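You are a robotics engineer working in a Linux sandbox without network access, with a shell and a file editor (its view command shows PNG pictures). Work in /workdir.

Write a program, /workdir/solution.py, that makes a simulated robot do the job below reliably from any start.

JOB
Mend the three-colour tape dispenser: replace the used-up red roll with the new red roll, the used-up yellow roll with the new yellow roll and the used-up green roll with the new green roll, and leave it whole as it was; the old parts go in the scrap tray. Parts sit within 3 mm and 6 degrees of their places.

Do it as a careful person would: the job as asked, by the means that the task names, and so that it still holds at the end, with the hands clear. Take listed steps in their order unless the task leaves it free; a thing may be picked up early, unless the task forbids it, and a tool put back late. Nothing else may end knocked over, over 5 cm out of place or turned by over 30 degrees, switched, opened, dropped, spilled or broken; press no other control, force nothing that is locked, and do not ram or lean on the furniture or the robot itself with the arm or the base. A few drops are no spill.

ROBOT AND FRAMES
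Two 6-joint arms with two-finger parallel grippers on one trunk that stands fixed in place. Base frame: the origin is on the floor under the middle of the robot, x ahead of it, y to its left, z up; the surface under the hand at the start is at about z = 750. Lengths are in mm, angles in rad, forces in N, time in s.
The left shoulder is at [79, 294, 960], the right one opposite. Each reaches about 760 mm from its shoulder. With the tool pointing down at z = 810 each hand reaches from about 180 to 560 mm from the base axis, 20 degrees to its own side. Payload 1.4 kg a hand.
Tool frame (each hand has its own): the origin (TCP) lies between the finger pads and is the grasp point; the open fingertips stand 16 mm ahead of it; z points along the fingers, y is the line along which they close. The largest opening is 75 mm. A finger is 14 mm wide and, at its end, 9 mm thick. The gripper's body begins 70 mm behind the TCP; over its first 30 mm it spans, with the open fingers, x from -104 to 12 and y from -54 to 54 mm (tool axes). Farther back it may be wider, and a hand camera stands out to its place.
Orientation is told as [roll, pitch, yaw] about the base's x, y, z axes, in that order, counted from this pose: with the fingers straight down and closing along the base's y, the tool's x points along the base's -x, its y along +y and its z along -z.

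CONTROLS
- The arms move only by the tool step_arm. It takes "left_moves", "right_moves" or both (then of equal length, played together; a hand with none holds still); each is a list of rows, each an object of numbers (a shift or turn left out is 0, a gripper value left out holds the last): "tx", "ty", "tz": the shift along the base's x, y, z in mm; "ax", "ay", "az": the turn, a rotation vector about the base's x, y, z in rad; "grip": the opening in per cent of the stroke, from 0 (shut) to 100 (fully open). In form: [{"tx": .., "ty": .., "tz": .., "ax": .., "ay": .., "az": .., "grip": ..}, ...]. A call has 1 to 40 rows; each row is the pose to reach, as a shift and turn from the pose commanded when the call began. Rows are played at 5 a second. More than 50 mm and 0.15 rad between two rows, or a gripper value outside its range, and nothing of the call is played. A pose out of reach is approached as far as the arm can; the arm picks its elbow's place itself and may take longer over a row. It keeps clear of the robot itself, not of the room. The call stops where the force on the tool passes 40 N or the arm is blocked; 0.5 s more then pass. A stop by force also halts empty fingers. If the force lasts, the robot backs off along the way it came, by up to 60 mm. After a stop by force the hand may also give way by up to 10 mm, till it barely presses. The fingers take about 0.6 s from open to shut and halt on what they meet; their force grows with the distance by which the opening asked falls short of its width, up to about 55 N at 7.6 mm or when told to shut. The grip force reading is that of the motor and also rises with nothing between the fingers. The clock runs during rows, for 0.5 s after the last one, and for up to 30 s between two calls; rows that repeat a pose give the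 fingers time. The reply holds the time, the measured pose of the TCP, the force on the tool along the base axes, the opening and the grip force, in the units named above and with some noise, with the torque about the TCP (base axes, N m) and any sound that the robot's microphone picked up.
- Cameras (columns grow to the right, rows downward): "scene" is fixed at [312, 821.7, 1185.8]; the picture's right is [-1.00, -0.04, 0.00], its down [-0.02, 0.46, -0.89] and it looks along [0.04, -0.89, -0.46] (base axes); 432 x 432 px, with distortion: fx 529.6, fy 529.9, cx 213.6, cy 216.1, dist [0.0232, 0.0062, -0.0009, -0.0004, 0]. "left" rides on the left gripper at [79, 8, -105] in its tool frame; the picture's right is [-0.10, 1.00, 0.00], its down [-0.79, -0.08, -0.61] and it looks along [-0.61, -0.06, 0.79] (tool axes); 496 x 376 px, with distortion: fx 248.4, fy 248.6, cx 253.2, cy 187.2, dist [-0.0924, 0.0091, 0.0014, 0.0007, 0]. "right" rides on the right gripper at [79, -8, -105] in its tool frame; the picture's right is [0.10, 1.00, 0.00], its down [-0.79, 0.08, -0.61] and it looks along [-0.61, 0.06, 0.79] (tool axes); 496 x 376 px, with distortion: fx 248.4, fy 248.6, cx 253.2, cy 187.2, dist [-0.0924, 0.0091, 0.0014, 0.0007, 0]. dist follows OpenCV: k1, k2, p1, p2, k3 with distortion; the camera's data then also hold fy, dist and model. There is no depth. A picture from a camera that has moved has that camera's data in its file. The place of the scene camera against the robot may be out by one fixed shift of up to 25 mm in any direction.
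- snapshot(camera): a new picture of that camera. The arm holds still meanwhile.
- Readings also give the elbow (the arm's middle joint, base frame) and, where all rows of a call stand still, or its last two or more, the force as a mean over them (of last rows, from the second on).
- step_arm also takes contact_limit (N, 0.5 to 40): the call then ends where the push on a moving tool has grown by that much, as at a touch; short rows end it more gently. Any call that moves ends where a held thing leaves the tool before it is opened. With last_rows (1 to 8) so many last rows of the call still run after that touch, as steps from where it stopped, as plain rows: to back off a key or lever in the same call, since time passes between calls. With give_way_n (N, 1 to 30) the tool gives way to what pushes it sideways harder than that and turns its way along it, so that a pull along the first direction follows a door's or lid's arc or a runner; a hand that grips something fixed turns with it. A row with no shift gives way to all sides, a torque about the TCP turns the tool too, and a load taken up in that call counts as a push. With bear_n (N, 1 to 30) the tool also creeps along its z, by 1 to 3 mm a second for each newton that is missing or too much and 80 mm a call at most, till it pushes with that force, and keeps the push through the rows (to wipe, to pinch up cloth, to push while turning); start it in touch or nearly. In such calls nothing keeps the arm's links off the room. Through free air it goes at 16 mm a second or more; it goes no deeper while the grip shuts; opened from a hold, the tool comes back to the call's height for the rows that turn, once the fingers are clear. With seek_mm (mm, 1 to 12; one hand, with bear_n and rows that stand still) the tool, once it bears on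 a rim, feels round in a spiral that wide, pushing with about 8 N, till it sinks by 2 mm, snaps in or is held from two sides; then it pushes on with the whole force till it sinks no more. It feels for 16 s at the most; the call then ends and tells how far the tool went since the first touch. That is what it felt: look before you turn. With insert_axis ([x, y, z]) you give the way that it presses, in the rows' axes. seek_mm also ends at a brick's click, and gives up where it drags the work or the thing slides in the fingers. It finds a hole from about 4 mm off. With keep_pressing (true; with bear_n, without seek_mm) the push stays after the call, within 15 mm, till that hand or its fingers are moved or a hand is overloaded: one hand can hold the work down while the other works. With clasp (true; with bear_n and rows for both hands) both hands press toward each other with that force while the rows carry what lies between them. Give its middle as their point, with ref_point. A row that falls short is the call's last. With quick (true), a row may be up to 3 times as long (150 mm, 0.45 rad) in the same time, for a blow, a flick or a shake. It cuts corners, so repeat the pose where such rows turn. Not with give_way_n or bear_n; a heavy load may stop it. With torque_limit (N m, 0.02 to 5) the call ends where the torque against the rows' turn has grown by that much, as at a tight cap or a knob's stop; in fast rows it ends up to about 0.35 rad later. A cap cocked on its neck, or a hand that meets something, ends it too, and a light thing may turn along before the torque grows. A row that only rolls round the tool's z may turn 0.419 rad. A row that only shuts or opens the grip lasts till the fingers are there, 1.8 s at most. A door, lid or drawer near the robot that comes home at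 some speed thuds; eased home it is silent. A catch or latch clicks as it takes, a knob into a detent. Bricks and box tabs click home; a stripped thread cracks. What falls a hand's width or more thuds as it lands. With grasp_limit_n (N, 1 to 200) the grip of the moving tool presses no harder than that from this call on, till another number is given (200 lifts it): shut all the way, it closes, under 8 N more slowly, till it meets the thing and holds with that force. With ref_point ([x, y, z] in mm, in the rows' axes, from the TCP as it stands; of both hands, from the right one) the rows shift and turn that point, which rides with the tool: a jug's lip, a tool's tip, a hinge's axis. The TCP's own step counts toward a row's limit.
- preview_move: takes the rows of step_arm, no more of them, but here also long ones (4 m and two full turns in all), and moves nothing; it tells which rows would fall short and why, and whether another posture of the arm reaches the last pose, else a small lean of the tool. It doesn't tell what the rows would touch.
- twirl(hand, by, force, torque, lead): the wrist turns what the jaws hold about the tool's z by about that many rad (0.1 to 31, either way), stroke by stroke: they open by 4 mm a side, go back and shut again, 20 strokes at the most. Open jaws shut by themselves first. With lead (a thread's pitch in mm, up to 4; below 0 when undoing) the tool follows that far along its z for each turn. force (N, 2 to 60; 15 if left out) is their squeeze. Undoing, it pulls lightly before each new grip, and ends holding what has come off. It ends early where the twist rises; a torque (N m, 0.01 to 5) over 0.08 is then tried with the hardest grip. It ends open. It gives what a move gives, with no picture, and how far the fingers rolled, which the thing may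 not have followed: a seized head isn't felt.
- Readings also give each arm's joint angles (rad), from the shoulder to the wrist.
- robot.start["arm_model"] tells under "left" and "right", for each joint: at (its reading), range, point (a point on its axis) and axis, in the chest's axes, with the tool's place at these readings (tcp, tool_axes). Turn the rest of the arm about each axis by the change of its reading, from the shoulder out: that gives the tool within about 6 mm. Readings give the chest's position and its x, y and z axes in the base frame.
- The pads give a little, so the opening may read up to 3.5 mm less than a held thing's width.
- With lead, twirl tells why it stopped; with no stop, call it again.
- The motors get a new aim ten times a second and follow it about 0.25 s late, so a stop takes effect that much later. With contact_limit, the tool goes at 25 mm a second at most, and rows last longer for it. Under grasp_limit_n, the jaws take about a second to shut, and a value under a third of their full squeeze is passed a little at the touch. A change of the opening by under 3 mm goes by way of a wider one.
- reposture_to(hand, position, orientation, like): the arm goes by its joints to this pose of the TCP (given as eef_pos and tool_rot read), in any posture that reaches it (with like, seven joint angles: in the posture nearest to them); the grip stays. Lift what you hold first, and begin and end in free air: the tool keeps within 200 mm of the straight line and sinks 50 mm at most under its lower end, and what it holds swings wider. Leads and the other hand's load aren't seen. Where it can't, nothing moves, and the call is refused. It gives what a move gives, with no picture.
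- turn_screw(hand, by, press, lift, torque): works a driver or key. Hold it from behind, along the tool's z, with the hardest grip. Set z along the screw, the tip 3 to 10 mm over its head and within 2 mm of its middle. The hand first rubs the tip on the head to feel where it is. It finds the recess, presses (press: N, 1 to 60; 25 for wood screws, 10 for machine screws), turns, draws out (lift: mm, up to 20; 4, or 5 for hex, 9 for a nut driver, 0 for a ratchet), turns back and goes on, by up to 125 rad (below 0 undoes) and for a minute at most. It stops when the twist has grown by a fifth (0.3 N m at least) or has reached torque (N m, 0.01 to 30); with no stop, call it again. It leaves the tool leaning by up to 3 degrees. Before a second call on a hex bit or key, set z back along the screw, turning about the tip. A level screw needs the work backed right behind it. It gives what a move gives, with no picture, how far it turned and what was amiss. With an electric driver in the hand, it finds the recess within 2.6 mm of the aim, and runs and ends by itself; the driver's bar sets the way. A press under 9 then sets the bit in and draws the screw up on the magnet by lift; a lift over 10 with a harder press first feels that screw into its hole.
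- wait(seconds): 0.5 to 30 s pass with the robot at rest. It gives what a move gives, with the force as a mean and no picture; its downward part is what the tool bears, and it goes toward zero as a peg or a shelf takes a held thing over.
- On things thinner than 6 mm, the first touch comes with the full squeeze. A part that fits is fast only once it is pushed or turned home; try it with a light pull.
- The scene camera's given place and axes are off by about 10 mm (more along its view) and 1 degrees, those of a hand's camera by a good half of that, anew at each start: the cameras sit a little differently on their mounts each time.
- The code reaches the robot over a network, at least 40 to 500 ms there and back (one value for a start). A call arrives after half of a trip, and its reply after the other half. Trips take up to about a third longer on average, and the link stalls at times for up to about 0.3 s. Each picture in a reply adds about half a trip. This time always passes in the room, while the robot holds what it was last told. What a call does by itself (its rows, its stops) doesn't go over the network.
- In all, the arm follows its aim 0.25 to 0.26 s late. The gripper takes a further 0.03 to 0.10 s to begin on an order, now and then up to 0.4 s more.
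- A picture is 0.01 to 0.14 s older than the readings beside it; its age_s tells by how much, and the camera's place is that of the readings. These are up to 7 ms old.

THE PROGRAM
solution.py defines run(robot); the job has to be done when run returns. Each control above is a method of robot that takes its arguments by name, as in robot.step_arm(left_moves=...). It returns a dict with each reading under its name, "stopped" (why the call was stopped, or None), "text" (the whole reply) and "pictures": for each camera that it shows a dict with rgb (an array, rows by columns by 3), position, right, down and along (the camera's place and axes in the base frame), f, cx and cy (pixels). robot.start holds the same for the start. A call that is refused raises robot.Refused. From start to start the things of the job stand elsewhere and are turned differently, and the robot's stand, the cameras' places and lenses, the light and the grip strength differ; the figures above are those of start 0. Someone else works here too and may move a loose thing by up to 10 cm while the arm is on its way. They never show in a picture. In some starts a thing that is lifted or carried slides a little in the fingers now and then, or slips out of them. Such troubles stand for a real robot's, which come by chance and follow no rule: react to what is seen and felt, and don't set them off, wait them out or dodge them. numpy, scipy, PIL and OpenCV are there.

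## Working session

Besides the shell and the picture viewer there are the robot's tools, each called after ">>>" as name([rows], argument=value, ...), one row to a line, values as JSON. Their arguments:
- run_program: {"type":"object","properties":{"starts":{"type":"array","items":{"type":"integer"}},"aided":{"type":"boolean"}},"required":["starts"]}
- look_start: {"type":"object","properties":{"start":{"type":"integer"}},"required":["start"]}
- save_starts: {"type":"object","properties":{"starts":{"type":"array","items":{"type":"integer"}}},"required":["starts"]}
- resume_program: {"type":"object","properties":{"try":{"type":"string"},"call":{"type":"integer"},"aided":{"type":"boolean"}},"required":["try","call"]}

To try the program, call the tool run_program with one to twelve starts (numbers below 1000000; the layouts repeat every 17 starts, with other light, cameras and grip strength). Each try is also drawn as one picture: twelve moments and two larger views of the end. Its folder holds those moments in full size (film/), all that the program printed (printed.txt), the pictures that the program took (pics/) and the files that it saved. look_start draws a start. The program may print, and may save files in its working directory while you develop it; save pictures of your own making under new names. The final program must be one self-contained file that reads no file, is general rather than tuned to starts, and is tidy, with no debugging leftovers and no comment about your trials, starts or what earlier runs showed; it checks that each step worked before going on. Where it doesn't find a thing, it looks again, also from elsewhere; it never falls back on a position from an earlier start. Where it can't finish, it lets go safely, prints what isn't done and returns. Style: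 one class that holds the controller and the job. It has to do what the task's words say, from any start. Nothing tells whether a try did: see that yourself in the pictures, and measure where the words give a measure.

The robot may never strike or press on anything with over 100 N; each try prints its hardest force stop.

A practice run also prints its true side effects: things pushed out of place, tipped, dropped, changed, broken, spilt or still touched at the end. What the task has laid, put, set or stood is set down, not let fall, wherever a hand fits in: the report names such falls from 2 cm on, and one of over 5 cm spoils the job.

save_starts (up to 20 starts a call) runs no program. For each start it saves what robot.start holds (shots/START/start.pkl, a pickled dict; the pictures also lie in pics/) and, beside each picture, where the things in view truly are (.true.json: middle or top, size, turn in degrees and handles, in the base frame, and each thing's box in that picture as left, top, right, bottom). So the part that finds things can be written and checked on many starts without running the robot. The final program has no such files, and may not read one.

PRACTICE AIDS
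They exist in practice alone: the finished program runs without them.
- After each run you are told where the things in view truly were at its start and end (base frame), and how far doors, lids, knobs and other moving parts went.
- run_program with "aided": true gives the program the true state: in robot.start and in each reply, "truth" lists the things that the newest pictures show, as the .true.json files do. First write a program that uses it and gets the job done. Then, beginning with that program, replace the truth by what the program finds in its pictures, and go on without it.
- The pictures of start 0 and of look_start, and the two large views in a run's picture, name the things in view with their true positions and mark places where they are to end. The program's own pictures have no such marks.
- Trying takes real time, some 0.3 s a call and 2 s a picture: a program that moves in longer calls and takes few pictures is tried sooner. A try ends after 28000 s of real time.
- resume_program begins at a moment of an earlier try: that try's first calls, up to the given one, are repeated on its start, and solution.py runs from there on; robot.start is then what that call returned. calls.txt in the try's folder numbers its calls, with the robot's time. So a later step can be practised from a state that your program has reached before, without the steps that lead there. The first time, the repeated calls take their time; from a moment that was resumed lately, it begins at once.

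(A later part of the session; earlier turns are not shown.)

```bash
cd /workdir && cat src/f_see.py
```

```text
    # ---------------------------------------------------------------------------- seeing

    def view_from(self, hand, picture):
        view = make_view(picture)
        view.hand, view.width = hand, hand.width
        view.q = solve(hand.arm, view.camera @ inverse(hand.mount))
        view.other = (hand.other.q, hand.other.width)
        return self.placed(view)

    def placed(self, view):
        """Give a hand's view its true place, and the hands that block it."""
        hand = view.hand
        view.camera = self.tool(hand, view.q) @ hand.camera
        other = inverse(view.camera) @ self.tool(hand.other, view.other[0])
        view.solids = (moved(inverse(hand.camera), hand_solids(view.width, 1.0)[:3])
                       + moved(other, hand_solids(view.other[1], 1.5)) + moved(inverse(view.camera), TRUNK[:1]))
        return view

    def snap(self, hand):
        return self.view_from(hand, self.robot.snapshot(camera=hand.name)["pictures"][hand.name])

    def look(self, hand):
        """Take a picture; measure what the hand holds, and learn the arm's errors where possible."""
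        view = self.snap(hand)
        hand.q, hand.read, hand.lead = view.q, forward(hand.arm, view.q)[0], np.zeros(6)
        blocked = []
        if hand.held:
            self.measure_held(hand, view)
            blocked = moved(inverse(hand.camera) @ hand.holds, solids_of(hand.held))
        view.solids += blocked
        view.dispenser = self.dispenser is not None and self.spot_dispenser(view, self.dispenser)
        if view.dispenser:
            self.learn(view, view.dispenser)
            self.placed(view).solids += blocked + moved(view.dispenser.T, DISPENSER_SOLIDS)
            self.dispenser = view.camera @ view.dispenser.T
        return view

    def measure_held(self, hand, view):
        """See how a thing lies between the pads; it may have slid or swung, or its spindle may have."""
        thing, fits = hand.held, []
        for swing in (0, -15, 15, -30, 30):
            guess = inverse(hand.camera) @ shift(Z * 10) @ spin(Y, swing) @ shift(Z * -10) @ hand.holds
            fits.append(fit(view, model_of(thing), guess, 12 if swing else 8, 0.15))
            if fits[0].score > 0.7:
                break
        fits = [f for f in fits if f.count >= 0.8 * fits[0].count]
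        found = self.with_spindle(view, thing, max(fits, key=lambda f: f.score + 0.15 * (f is fits[0])))
        if found.score > 0.55:
            before, hand.holds = hand.holds, self.between_pads(hand.camera @ found.T)
            slid, swung = apart(before, hand.holds)
            if found.spindle is None and from_nose(hand.holds):
                hand.holds = hand.holds @ spin(Y, 180)
            self.note_spindle(thing, found.spindle, self.tool(hand))
            if swung > 0.14 or slid > 5.5 and thing.radius > DRUM:
                hand.meetings = 0
                raise Trouble(f"the {thing.name} has moved in the {hand.name} hand")
        elif hand.width < hand.gripped - 6:
            raise Trouble(f"the {thing.name} has left the {hand.name} hand")

    def spindle_states(self, thing, between=()):
        """How the spindle may lie in a thing: at home, pushed out, or not at all."""
        spindle, core = self.spindles[thing.colour], self.cores[thing.colour]
        lost = thing.radius == ROLL and core.spindle is None and spindle.place is None and not self.holder(spindle)
        if thing.radius == DRUM or thing.spindle is None and not lost:
            return [thing.spindle]
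        return [0, *between, STANDS_OUT] + ([] if thing.fast and self.holder(thing) else [None])

    def with_spindle(self, view, thing, found):
        """The fit of a thing with its spindle as the view shows it; a change has to show clearly."""
        fits = []
        for spindle in self.spindle_states(thing, (3, 6, 10)):
            model = round_model(thing.colour, thing.radius, spindle)
            other = found if spindle == thing.spindle else fit(view, model, found.T, 8, 0.15)
            other.place, other.spindle = view.camera @ other.T, spindle
            other.paint, _ = paint_match(view, thing.colour, parts_of(thing.radius, spindle), other.T)
            fits.append(other)
        fits = [f for f in fits if (f.spindle is None) == (thing.spindle is None)
                or f.paint > found.paint + 0.07 and f.score > found.score - 0.1]
        return max(fits, key=lambda f: agreement(f) + 0.12 * (f is found))

    def note_spindle(self, thing, spindle, place):
        before, thing.spindle, thing.fast = thing.spindle, spindle, thing.fast and spindle == 0
        if spindle is None and before is not None:
            self.spindles[thing.colour].hint = place[:3, 3]
            raise Trouble(f"the spindle has fallen out of the {thing.name}")
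        if spindle is not None and before is None:
            raise Trouble(f"the spindle is in the {thing.name} after all")

    def measure(self, view, model, guess, slack, play, keep=3):
        found = fit(view, model, inverse(view.camera) @ guess, slack, play, keep)
        found.place = view.camera @ found.T
        return found

    def best(self, view, model, guesses, slack, play, score, count):
        """The best of the fits from several guesses, if it is good enough."""
        fits = [self.measure(view, model, guess, slack, play, 2) for guess in guesses]
        return max((f for f in fits if f.score > score and f.count > count),
                   key=lambda f: f.score * f.count, default=None)

    def dispenser_model(self, _eye):
        filled = [moved(shift(X * BAY[colour]), solids_of(thing)) for colour, thing in self.bays.items() if thing]
        return DISPENSER_EDGES, sum(filled, DISPENSER_SOLIDS)

    def spot_dispenser(self, view, expected=None):
        found = None
        if expected is not None:
            found = self.best(view, self.dispenser_model, [expected], 10, 0.05, 0.66, 120)
        return found or self.best(view, self.dispenser_model, dispenser_guesses(view), 15, 0.08, 0.66, 200)

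    def spot_tray(self, view):
        return self.best(view, tray_model, tray_guesses(view), 20, 0.06, 0.7, 45)

    def strange(self, view, thing, places):
        """The places that the view cannot owe to the dispenser's labels or to other known things."""
        if thing.radius == DRUM:
            known = [(self.place_of(other)[:3, 3], 26) for other in self.things
                     if other is not thing and other.spindle is not None and self.place_of(other) is not None]
        else:
            known = [(apply(self.bay(thing.colour), label), 6) for label in LABELS]
            twin = (self.cores if thing.radius == ROLL else self.rolls)[thing.colour]
            known += [] if self.place_of(twin) is None else [(self.place_of(twin)[:3, 3], twin.radius)]
        eye = view.camera[:3, 3]
        return [place for place in places
                if all(norm(np.cross(at - eye, unit(place - eye))) > radius for at, radius in known)]

    def spot(self, view, thing, near, axes=ALL_AXES):
        """Find a thing however it has come to rest, with its spindle at home, pushed out or lost."""
        places = sorted(self.strange(view, thing, patches(view, thing)), key=lambda place: norm(place - near))
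        eye, back, fits = view.camera[:3, 3], inverse(view.camera), []
        for place, spindle in product(places[:4], self.spindle_states(thing)):
            parts, model = parts_of(thing.radius, spindle), round_model(thing.colour, thing.radius, spindle)
            starts = []
            for axis, floor in product(axes, (TABLE, TABLE + 14, TABLE + AXLE_HEIGHT)):
                at = eye + (place - eye) * (floor + resting_height(parts, axis) - eye[2]) / (place[2] - eye[2])
                on_ring = thing.radius == DRUM and floor == TABLE + 14 and any(
                    roll.place is not None and norm(roll.place[:2, 3] - at[:2]) < ROLL for roll in self.rolls.values())
                if on_ring or self.on_dispenser(at, 10 if floor > TABLE else -10) == (floor > TABLE):
                    if spindle is not None or axis[2] >= 0:
                        starts += sweep(view, model, back @ axis_pose(at, axis, X + Y / 3), 14, 1, rough=True)
            for start in sorted(starts, key=lambda start: -start.score)[:6]:
                found = track(view, model, start.T, 8, 0.25 if len(axes) > 1 else 0.05)
                found.paint, found.shown = paint_match(view, thing.colour, parts, found.T)
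                found.place, found.spindle = view.camera @ found.T, spindle
                fits.append(found)
        return max((f for f in fits if agreement(f) > 0.42 and f.paint > 0.7 and f.shown > 0.6),
                   key=lambda f: f.score * f.count * f.paint ** 4, default=None)

    def on_dispenser(self, points, border=0):
        return (np.abs(apply(inverse(self.dispenser), points)[..., :2] - (0, 23)) < np.add((89, 77), border)).all(-1)

    def learn(self, view, found):
        """Update the joint errors from a sight of the dispenser, which stands level on the desk."""
        hand, loads = view.hand, joint_loads(view.hand.arm, view.q)
        moved_since = np.diag(np.r_[np.zeros(36), 60, 60, 0.4] ** 2)
        for doubt in (self.doubt, self.doubt + moved_since):
            belief = self.belief
            for _ in range(3):
                tool, points, axes = forward(hand.arm, view.q + joint_errors(belief[hand.terms], loads))
                seen = tool @ hand.camera @ found.T
                stands = pose(turn(Z * belief[38]), (*belief[36:38], TABLE + AXLE_HEIGHT))
                miss = difference(seen, stands)
                J = np.r_[np.cross(axes, seen[:3, 3] - points).T, axes.T]
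                H = np.zeros((6, 39))
                H[:, hand.terms] = np.c_[J, J * loads, J * np.tanh(loads / 0.1)]
                H[[0, 1, 5], [36, 37, 38]] = -1
                axes = np.kron(np.eye(2), (tool @ hand.camera)[:3, :3])
                S = (H @ doubt @ H.T + 4 * axes @ found.spread @ axes.T + J @ J.T * 0.0015 ** 2
                     + np.diag(np.repeat([0.5, 0.003], 3) ** 2))
                surprise = H @ (belief - self.belief) - miss
                gain = doubt @ H.T @ np.linalg.inv(S)
                belief = self.belief + gain @ surprise
            if surprise @ np.linalg.solve(S, surprise) < 40:
                self.belief, self.doubt = belief, doubt - gain @ S @ gain.T
                return

    def viewpoints(self, hand, target, distances):
        """Poses of a hand, high above the desk, from which its camera sees a point over the fingers."""
        heading = target - hand.arm.points[0]
        for yaw, lean, side in sorted(lattice((90, 45), (25, 25), (20, 20)).tolist(), key=norm):
            for distance in distances:
                T = (spin(Z, np.degrees(np.arctan2(heading[1], heading[0])) + yaw) @ pose(DOWN)
                     @ spin(X, side) @ spin(Y, -lean - 5))
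                T = shift(target - apply(T @ hand.camera, unit([0, -0.3, 1]) * distance)) @ T
                far_aside = in_side_walls(apply(T, hand_points())).any()
                crowded = norm(T[:2, 3] - self.tool(hand.other)[:2, 3]) < 260
                if self.lowest(hand, T) > SAFE_HEIGHT and not (far_aside or crowded) and self.reaches(hand, T):
                    yield T

    def look_around(self, point):
        """Views from above, first of a point and then ever farther from it; then all from elsewhere."""
        targets = sorted(lattice((130, 130), (420, 210), (0, 1)) + MIDDLE, key=lambda p: norm(p - point))
        for skip in (0, 12):
            for target in [np.r_[point[:2], TABLE]] + targets:
                for hand in sorted(self.hands, key=lambda h: norm(h.arm.points[0] - target) + 150 * bool(h.held)):
                    self.park(hand.other)
                    poses = list(islice(self.viewpoints(hand, target, (270, 340)), skip + 1))
                    if poses:
                        self.travel(hand, poses[-1])
                        yield self.look(hand)
                        break

    def locate(self, view, thing):
        """Look for a resting thing where it was; tell whether the view shows it."""
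        expected, upright = thing.place, thing.place[2, 0] > 0.99
        if upright:
            expected = axis_pose(expected[:3, 3], Z, expected[:3, 2])
        thing.hint = expected[:3, 3]
        found = self.measure(view, model_of(thing), expected, 16, 0.03 if upright else 0.15)
        found = self.with_spindle(view, thing, found)
        if agreement(found) < 0.55:
            other = self.spot(view, thing, thing.hint)
            found = other if other and agreement(other) > agreement(found) + 0.05 else found
        if agreement(found) < (0.4 if thing.radius == DRUM else 0.24):
            return False
        self.note_place(view, thing, found, expected[:3, 2])
        return True

    def note_place(self, view, thing, found, up=Z + X / 9):
        """Note where a thing rests, and what has become of its spindle."""
        axis = found.place[:3, 0] * (-1 if found.spindle is None and found.place[2, 0] < -0.5 else 1)
        thing.place = axis_pose(found.place[:3, 3], axis, up)
        if thing.radius == DRUM:
            thing.place = at_rest(view.camera[:3, 3], thing.place, TABLE + TRAY.floor * self.in_tray(thing))
        self.note_spindle(thing, found.spindle, thing.place)
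        if thing.radius > DRUM and thing.fast and self.in_bay(thing.colour, thing.place):
            self.bays[thing.colour], thing.place = thing, None

    def search(self, thing):
        """Find a thing whose place is not known. A doubtful sight counts only when no better one comes."""
        sights, roll, thing.sought = [], self.rolls[thing.colour], thing.sought + 1
        for count, view in enumerate(self.look_around(thing.hint) if thing.missed < 2 else ()):
            self.note_bare(view)
            if thing.radius == DRUM and roll.place is not None and count < 3:
                found = self.spot(view, roll, roll.place[:3, 3])
                if found and found.spindle is not None and agreement(found) > 0.5:
                    self.note_place(view, roll, found)
            found = self.spot(view, thing, thing.hint)
            if found and (thing.radius > DRUM or agreement(found) > 0.57):
                sights.append((-agreement(found), (view, found)))
            if sights and agreement(cheapest(sights)[1]) > 0.66 - 0.05 * count / thing.sought:
                break
        if not sights:
            thing.missed += 1
            raise Trouble(f"the {thing.name} is nowhere to be seen")
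        view, found = cheapest(sights)
        self.note_place(view, thing, found)

    def find_tray(self):
        for view in self.look_around(MIDDLE if self.tray is None else self.tray[:3, 3]):
            found = self.spot_tray(view)
            if found:
                return self.note_tray(view, found)
        raise Trouble("the scrap tray is nowhere to be seen")

    def follow_tray(self, view):
        found = self.measure(view, tray_model, self.tray, 20, 0.03)
        if found.score > 0.6:
            return self.note_tray(view, found)
        self.find_tray()
        raise Trouble("the scrap tray was not where it had been")

    def note_tray(self, view, found):
        """Note where the scrap tray is, and what lies in it."""
        before, along = self.tray, found.place[:3, 0] * (1, 1, 0)
        self.tray = axis_pose(found.place[:3, 3], along if before is None or along @ before[:3, 0] > 0 else -along, Z)
        self.tray[2, 3] = (self.tray[2, 3] + TABLE) / 2
        for core in self.cores.values():
            if core.done:
                core.place = self.tray @ inverse(before) @ core.place
                found = self.measure(view, model_of(core), core.place, 16, 0.15)
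                if found.score > 0.62 and found.count > 30:
                    core.place = found.place

    def calibrate(self, hand, views):
        """Look at the dispenser from unlike postures, to place the camera and learn the joints' errors."""
        middle = apply(self.dispenser, (0, 23, 0))
        choices = [(T, self.joints_for(hand, T)[0]) for T in self.viewpoints(hand, middle, (230, 320))]
        for _ in range(min(4, len(choices))):
            T, _ = max(choices, key=lambda c: min(norm((c[1] - v.q) * (2, 2, 1, 1, 1, 0.5)) for v in views))
            self.travel(hand, T)
            views.append(self.snap(hand))
        self.park(hand)
        views.append(self.snap(hand))
        fits = []
        for view in views:
            view.solids = []
            fits.append(fit(view, finger_model(view.width), inverse(hand.camera), 14, 0.008))
        fits = sorted(fits, key=lambda f: -f.score * f.count)[:3]
        hand.camera = inverse(blend(blend(fits[0].T, fits[1].T, 0.5), fits[-1].T, 1 / 3))
        for view in views:
            found = self.spot_dispenser(self.placed(view), self.dispenser)
            if found:
                self.learn(view, found)
                self.dispenser = self.placed(view).camera @ found.T

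    def note_bare(self, view):
        seen, bare = bare_cells(view)
        self.bare = np.clip(self.bare + 4.0 * bare - seen, -4, 8)

    def note_edges(self, view, thing):
        """Note what a close view shows beside a thing, where fingers might land."""
        hiding = moved(thing.place, solids_of(thing)) + [TRUNK[0] - (0, 0, 0, 4)]
        view.solids = view.solids + moved(inverse(view.camera), hiding)
        seen, sharp = sharp_cells(view)
        seen &= cells_near(thing.place[:3, 3], 90)
        self.edges[seen] = np.where(sharp[seen], 1, -0.3)

    def survey(self):
        """Find the dispenser, calibrate both arms on it, and note what else the views show."""
        pictures = self.robot.start["pictures"]
        views = {hand.name: [self.view_from(hand, pictures[hand.name])] for hand in self.hands}
        first = chain(views["right"], views["left"], [make_view(pictures["scene"])], self.look_around(MIDDLE))
        found = next(filter(None, map(self.spot_dispenser, first)), None)
        if not found:
            raise Trouble("the dispenser is nowhere to be seen")
        self.dispenser = found.place
        self.belief[36:] = *found.place[:2, 3], np.arctan2(found.place[1, 0], found.place[0, 0])
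        self.park(self.left)
        for hand in (self.right, self.left):
            self.calibrate(hand, views[hand.name])
        views = [self.placed(view) for view in views["left"] + views["right"]]

        def surest(fits):
            found = max(filter(None, fits), key=lambda f: f.score ** 2 * f.count / f.T[2, 3], default=None)
            return found and found.place
        tray = surest(self.spot_tray(view) for view in views)
        self.tray = None if tray is None else axis_pose((*tray[:2, 3], TABLE), tray[:3, 0] * (1, 1, 0), Z)
        for roll in self.rolls.values():
            roll.place = surest(self.spot(view, roll, roll.hint, [Z]) for view in views)
        for view in views:
            self.note_bare(view)
        if self.tray is None:
            self.attempt(self.find_tray)
```

```bash
cd /workdir && cat src/e_robot.py
```

```text
# ------------------------------------------------------------------------------------ the robot

REACH_MARGIN = 0.1
SAFE_HEIGHT = TABLE + 105
DOWN = np.diag([-1.0, 1.0, -1.0])
BACK = np.array([-0.42, 0.0, -0.91])  # The way, in the tool's frame, in which a hand leaves the other.
TERM_DOUBT = np.radians([2, 2, 2, 2, 2, 2, 0, 0.3, 0.4, 2, 2, 2, 0, 0, 0, 0.4, 0.4, 0.4])
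STANDS_OUT = PIN - HALF
SPARE = 14  # How much wider than a thing the fingers open.
ROOMY = 4.5  # The room between the fingers of both hands that allows for the errors of both arms.
HOVER = 48
TRIES = 7
# Grips, the best first. Those from the side are the ones that fit between the dispenser's walls.
CORE_GRIPS = [in_hand(tilt, along, 9) for tilt, along in
              ((113, -1), (-67, -1), (119, 0), (-74, 1), (125, 2), (106, -2), (-61, -2), (-55, -4))]
ROLL_GRIPS = [in_hand(tilt, along, 9 if tilt > 0 else 10.5) for tilt, along in
              ((113, -1.5), (-71, 2), (119, -0.5), (-74, 3), (125, 1.5), (-67, 0.5), (106, -3.5))]
DRUM_GRIPS = [in_hand(tilt, -6, 10) for tilt in (113, -67, 124, -77, 103, -56, 131, -49)]
TOP_GRIPS = [in_hand(tilt, 0, 13.5) for tilt in (15, 9, 24, 0, 31, -9, 38, -18)]
COLLAR_GRIPS = [in_hand(tilt, HALF, 16.7 + 0.135 * abs(tilt)) for tilt in (24, 17, 31, 9, 38, 0, -9)]
SPINDLE_GRIPS = [shift(Z * -5) @ grip for grip in COLLAR_GRIPS]
PUSH_GRIPS = [in_hand(tilt, SPINDLE, 16) for tilt in (17, 24, 9, 0)]
ALL_AXES = [apply(spin(Z, heading) @ spin(Y, tilt), Z)
            for tilt, count in ((0, 1), (28, 10), (58, 12), (87, 20), (122, 12), (157, 10), (180, 1))
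            for heading in np.arange(count) * 360 / count]
ROLLED = np.array([spin(X, degrees) for degrees in range(0, 360, 5)])
IN_THE_AIR = np.array([shift((x, y, TABLE + 155)) @ spin(Z, heading) @ spin(Y, -rise)
                       for x in (330, 400) for y in (-130, -50, 30, 110)
                       for heading in range(0, 360, 15) for rise in (20, 40, 60)])
Trouble = RuntimeError  # Raised where a step did not go as it should.


class Mender:
    """Both arms, what they know of the desk, and the job."""

    def __init__(self, robot):
        self.robot, start = robot, robot.start
        chest = pose(np.transpose(start["chest axes"]), start["chest position"])
        self.hands = [Record(name=name, arm=make_arm(start["arm_model"][name], chest), held=None,
                             lead=np.zeros(6), camera=nominal_camera(name), terms=slice(18 * k, 18 * k + 18))
                      for k, name in enumerate(SIDE)]
        self.left, self.right = self.hands
        self.left.other, self.right.other = self.right, self.left
        # The keeper works at the bay; the helper draws, threads and pushes the spindle.
        self.keeper, self.helper = self.hands
        self.read(start)
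        for hand in self.hands:
            hand.mount = inverse(hand.read) @ make_view(start["pictures"][hand.name]).camera
        # The joint errors of both arms and the dispenser's x, y and heading, with their covariance.
        self.belief = np.zeros(39)
        self.doubt = np.diag(np.r_[TERM_DOUBT, TERM_DOUBT, 50, 50, 0.3] ** 2)
        self.dispenser = self.tray = None
        self.cores = {c: make_thing(f"used-up {c} roll", c, CORE, 12, 0) for c in COLOURS}
        self.rolls = {c: make_thing(f"new {c} roll", c, ROLL, 18, None) for c in COLOURS}
        self.spindles = {c: make_thing(f"spindle of the {c} roll", c, DRUM, 22, 0) for c in COLOURS}
        self.things = [*self.cores.values(), *self.rolls.values(), *self.spindles.values()]
        self.bays = dict(self.cores)
        # By the desk's cells: how surely bare it is, where close views show edges, where fingers met something.
        self.bare, self.edges, self.bumps = np.zeros((3, *CELLS.shape[:2]))
        self.sounds, self.caught = "", 0

    # ---------------------------------------------------------------------------- moving

    def read(self, reply):
        for hand in self.hands:
            rotation = Rotation.from_euler("xyz", reply[hand.name + "_tool_rot"]).as_matrix() @ DOWN
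            hand.read = pose(rotation, reply[hand.name + "_eef_pos"])
            hand.q, hand.width = solve(hand.arm, hand.read), reply[hand.name + "_gripper_width"]

    def errors(self, hand, q):
        return joint_errors(self.belief[hand.terms], joint_loads(hand.arm, q))

    def tool(self, hand, q=None):
        """Where the tool truly is at these joint readings, as far as is known."""
        q = hand.q if q is None else q
        return forward(hand.arm, q + self.errors(hand, q))[0]

    def joints_for(self, hand, T):
        """The joint readings at which the tool truly has this pose, and their margin."""
        true = solve(hand.arm, T)
        q = true - self.errors(hand, true - self.errors(hand, true))
        return np.clip(q, *(hand.arm.range + (0.08, -0.08)).T), min(margin(hand.arm, true), margin(hand.arm, q))

    def as_read(self, hand, T):
        """The pose that the readings give when the tool truly has this one."""
        return forward(hand.arm, self.joints_for(hand, T)[0])[0]

    def reaches(self, hand, T, rise=0):
        """Whether the hand can have this pose and rise straight from it, clear of the trunk."""
        for height in np.linspace(0, rise, 3 if rise else 1):
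            q, room = self.joints_for(hand, shift(Z * height) @ T)
            if room < REACH_MARGIN or not self.clear_of_trunk(hand, q):
                return False
        return True

    def clear_of_trunk(self, hand, q):
        return all(clearance(apply(T, hand_points()), TRUNK) > room
                   for T, room in ((forward(hand.arm, q)[0], 13), (self.tool(hand, q), 3)))

    def send(self, hand, path, opening=None, **options):
        """Play poses, given as they are to be read, as rows; the first that falls short is the last."""
        base, count = hand.read, int(np.ceil(len(path) / np.ceil(len(path) / 20)))
        for first in range(0, len(path), count):
            rows = [dict(zip(("tx", "ty", "tz", "ax", "ay", "az"), difference(T, base).tolist()))
                    for T in path[first:first + count]]
            if opening is not None:
                rows[0]["grip"] = float(min(100, 100 * opening / STROKE))
            try:
                reply = self.robot.step_arm(**{hand.name + "_moves": rows}, **options)
            except self.robot.Refused as reason:
                raise Trouble(f"a move of the {hand.name} arm was refused: {reason}") from reason
            self.read(reply)
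            heard = str(reply.get("heard", ""))
            self.sounds += heard
            if hand.held and "pop" in heard:
                hand.held.fast = False
            if reply["stopped"]:
                hand.lead = np.zeros(6)
                raise Trouble(f"the {hand.name} arm stopped: {reply['stopped']}")
            if "out of reach" in reply["text"]:
                return
            base = path[first:first + count][-1]
        hand.lead = hand.lead + difference(base, hand.read)

    def ease(self, hand):
        """Take back what the command has run ahead of a hand that something held up."""
        lead = norm(hand.lead[:3])
        if lead > 11:
            count = int(max(lead / 20, norm(hand.lead[3:]) / 0.1)) + 2
            backs = np.linspace(0, hand.lead * (5 / lead - 1), count)[1:]
            self.send(hand, [pose(turn(back[3:]) @ hand.read[:3, :3], hand.read[:3, 3] + back[:3]) for back in backs])

    def line(self, hand, T, step=15, opening=None):
        """Move straight to a true pose."""
        goal = self.as_read(hand, T)
        distance, turning = apart(hand.read, goal)
        count = int(max(distance / step, turning / 0.1)) + 1
        self.send(hand, [blend(hand.read, goal, (k + 1) / count) for k in range(count)], opening)

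    def settle(self, hand, T, within=1.0, tries=4):
        """Work off what the joints' friction leaves of the way; tell whether that succeeded."""
        share, before = 1.0, np.zeros(3)
        for _ in range(tries):
            miss = difference(T, self.tool(hand))[:3]
            if norm(miss) < within:
                break
            share, before = share / 2 if miss @ before < 0 else share, miss
            self.line(hand, blend(self.tool(hand), T, share), 3)
        return apart(self.tool(hand), T)[0] < within + 2

    def approach(self, hand, T, gaps, way=Z):
        """Come toward a pose from one side, mending the course at each gap and never going back."""
        for gap in gaps:
            left = (self.tool(hand)[:3, 3] - T[:3, 3]) @ way
            self.line(hand, shift(way * min(gap, left)) @ T, 4 + max(gap, 0) / 5)

    def lower_into(self, hand, T, gaps, mouth):
        """Lower a held thing gently into an opening; it must get nearer than `mouth` to its place."""
        self.approach(hand, T, gaps)
        if self.tool(hand)[2, 3] - T[2, 3] > mouth:
            self.approach(hand, T, gaps[-1:])
        self.caught = self.caught + 1 if self.tool(hand)[2, 3] - T[2, 3] > mouth else 0
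        if self.caught:
            raise Trouble(f"the {hand.held.name} is caught on an edge")

    def aside(self):
        """How far to aim off the middle of an opening after the thing was caught on its edge."""
        return (0, -1.5, 1.5)[self.caught % 3]

    def withdraw(self, hand, way=Z, distance=50):
        self.ease(hand)
        self.line(hand, shift(way * distance) @ self.tool(hand), 10)

    def lowest(self, hand, T):
        return min(apply(T, hand_points())[:, 2].min(), apply(T, Z * 15)[2] - (30 if hand.held else 0))

    def follow(self, hand, stops, opening=None):
        """Move by the joints from stop to stop; gives the joint readings that the arm has passed."""
        path = [hand.q]
        for stop in stops:
            poses = [forward(hand.arm, q)[0] for q in np.linspace(path[-1], stop, 13)]
            steps = np.array([apart(A, B) for A, B in zip(poses, poses[1:])]) / (32 if hand.held else 42, 0.13)
            path += list(np.linspace(path[-1], stop, int(12 * steps.max()) + 2)[1:])
        self.send(hand, [forward(hand.arm, q)[0] for q in path[1:]], opening)
        return path[:np.argmin([norm(q - hand.q) for q in path]) + 1]

    def route(self, hand, T):
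        """Stops that lead to a pose above everything on the desk, clear of the robot itself and of walls."""
        now, (goal, room), options = self.tool(hand), self.joints_for(hand, T), []
        if room < 0:
            raise Trouble(f"a place is out of the {hand.name} arm's reach")
        for extra in (0, 25, 50, 80, 120):
            stops = []
            for end, q in ((now, hand.q), (T, goal)):
                rise = max(0, SAFE_HEIGHT - self.lowest(hand, end)) + extra
                outward = (end[:3, 3] - hand.arm.points[0]) * (1, 1, 0)
                way = Z + unit(outward) * np.interp(norm(outward), (230, 280, 460, 540), (0.4, 0, 0, -0.5))
                stops.append(self.joints_for(hand, shift(way * rise) @ end)[0] if rise else q)
            way = [(q, self.tool(hand, q)) for q in np.linspace(*stops, 16)]
            walled = [in_side_walls(apply(P, hand_points()), now, T).sum() for _, P in way]
            gaps = [hands_apart(P, STROKE, self.tool(hand.other), hand.other.width) for _, P in way]
            fault = (5 * (max(walled) - max(walled[0], walled[-1])) + max(0, min(gaps[0], gaps[-1], 25) - min(gaps))
                     + 3 * max(0, SAFE_HEIGHT - 12 - min(self.lowest(hand, P) for _, P in way))
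                     + 50 * sum(not self.clear_of_trunk(hand, q) for q, _ in way))
            options.append((fault + extra / 10, [*stops, goal]))
            if not fault:
                break
        return cheapest(options)

    def travel(self, hand, T, opening=None):
        """Go to a pose, straight if it is near and else by a route; come back if the way is barred."""
        def near(limit):
            return norm(self.tool(hand)[:2, 3] - T[:2, 3]) < limit and apart(self.tool(hand), T)[1] < 0.6
        if near(25):
            return self.line(hand, T, 25, opening)
        trail = self.follow(hand, self.route(hand, T), opening)
        if not near(45):
            trail += self.follow(hand, self.route(hand, T), opening)
        if not (near(45) and self.settle(hand, T, 12, 2)):
            self.follow(hand, trail[::-1])
            raise Trouble(f"the {hand.name} hand did not get where it should")
        hand.lead = np.zeros(6)

    def park(self, hand):
        """Take a hand out of the other's way, high up on its own side."""
        side = SIDE[hand.name]
        T = shift((300, 400 * side, 990)) @ spin(Z, 20 * side) @ pose(DOWN) @ spin(Y, -10)
        if apart(self.tool(hand), T)[0] > 30:
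            self.travel(hand, T)

    def open(self, hand, opening):
        self.ease(hand)
        hand.held = None
        self.send(hand, [hand.read], opening)

    def shut(self, hand, force, width):
        """Grip gently, and tell by the opening whether the fingers hold something of this width."""
        self.send(hand, [hand.read], 0, grasp_limit_n=force)
        return -3.5 < hand.width - width < 0.05

    def take(self, hand, thing, place):
        """Note that the hand holds a thing which was at this place."""
        hand.held, hand.gripped, hand.meetings = thing, hand.width, 0
        hand.holds = self.between_pads(inverse(self.tool(hand)) @ place, True)
        thing.place, thing.done = None, False
        if self.bays[thing.colour] is thing:
            self.bays[thing.colour] = None

    @staticmethod
    def between_pads(T, centred=False):
        """The nearest pose that the pads allow to a round thing, with its y along the tool's."""
        axis = T[:3, 0] * (1, 0, 1)
        return axis_pose(T[:3, 3] * (1, not centred, 1), axis, np.cross(axis, Y))
```

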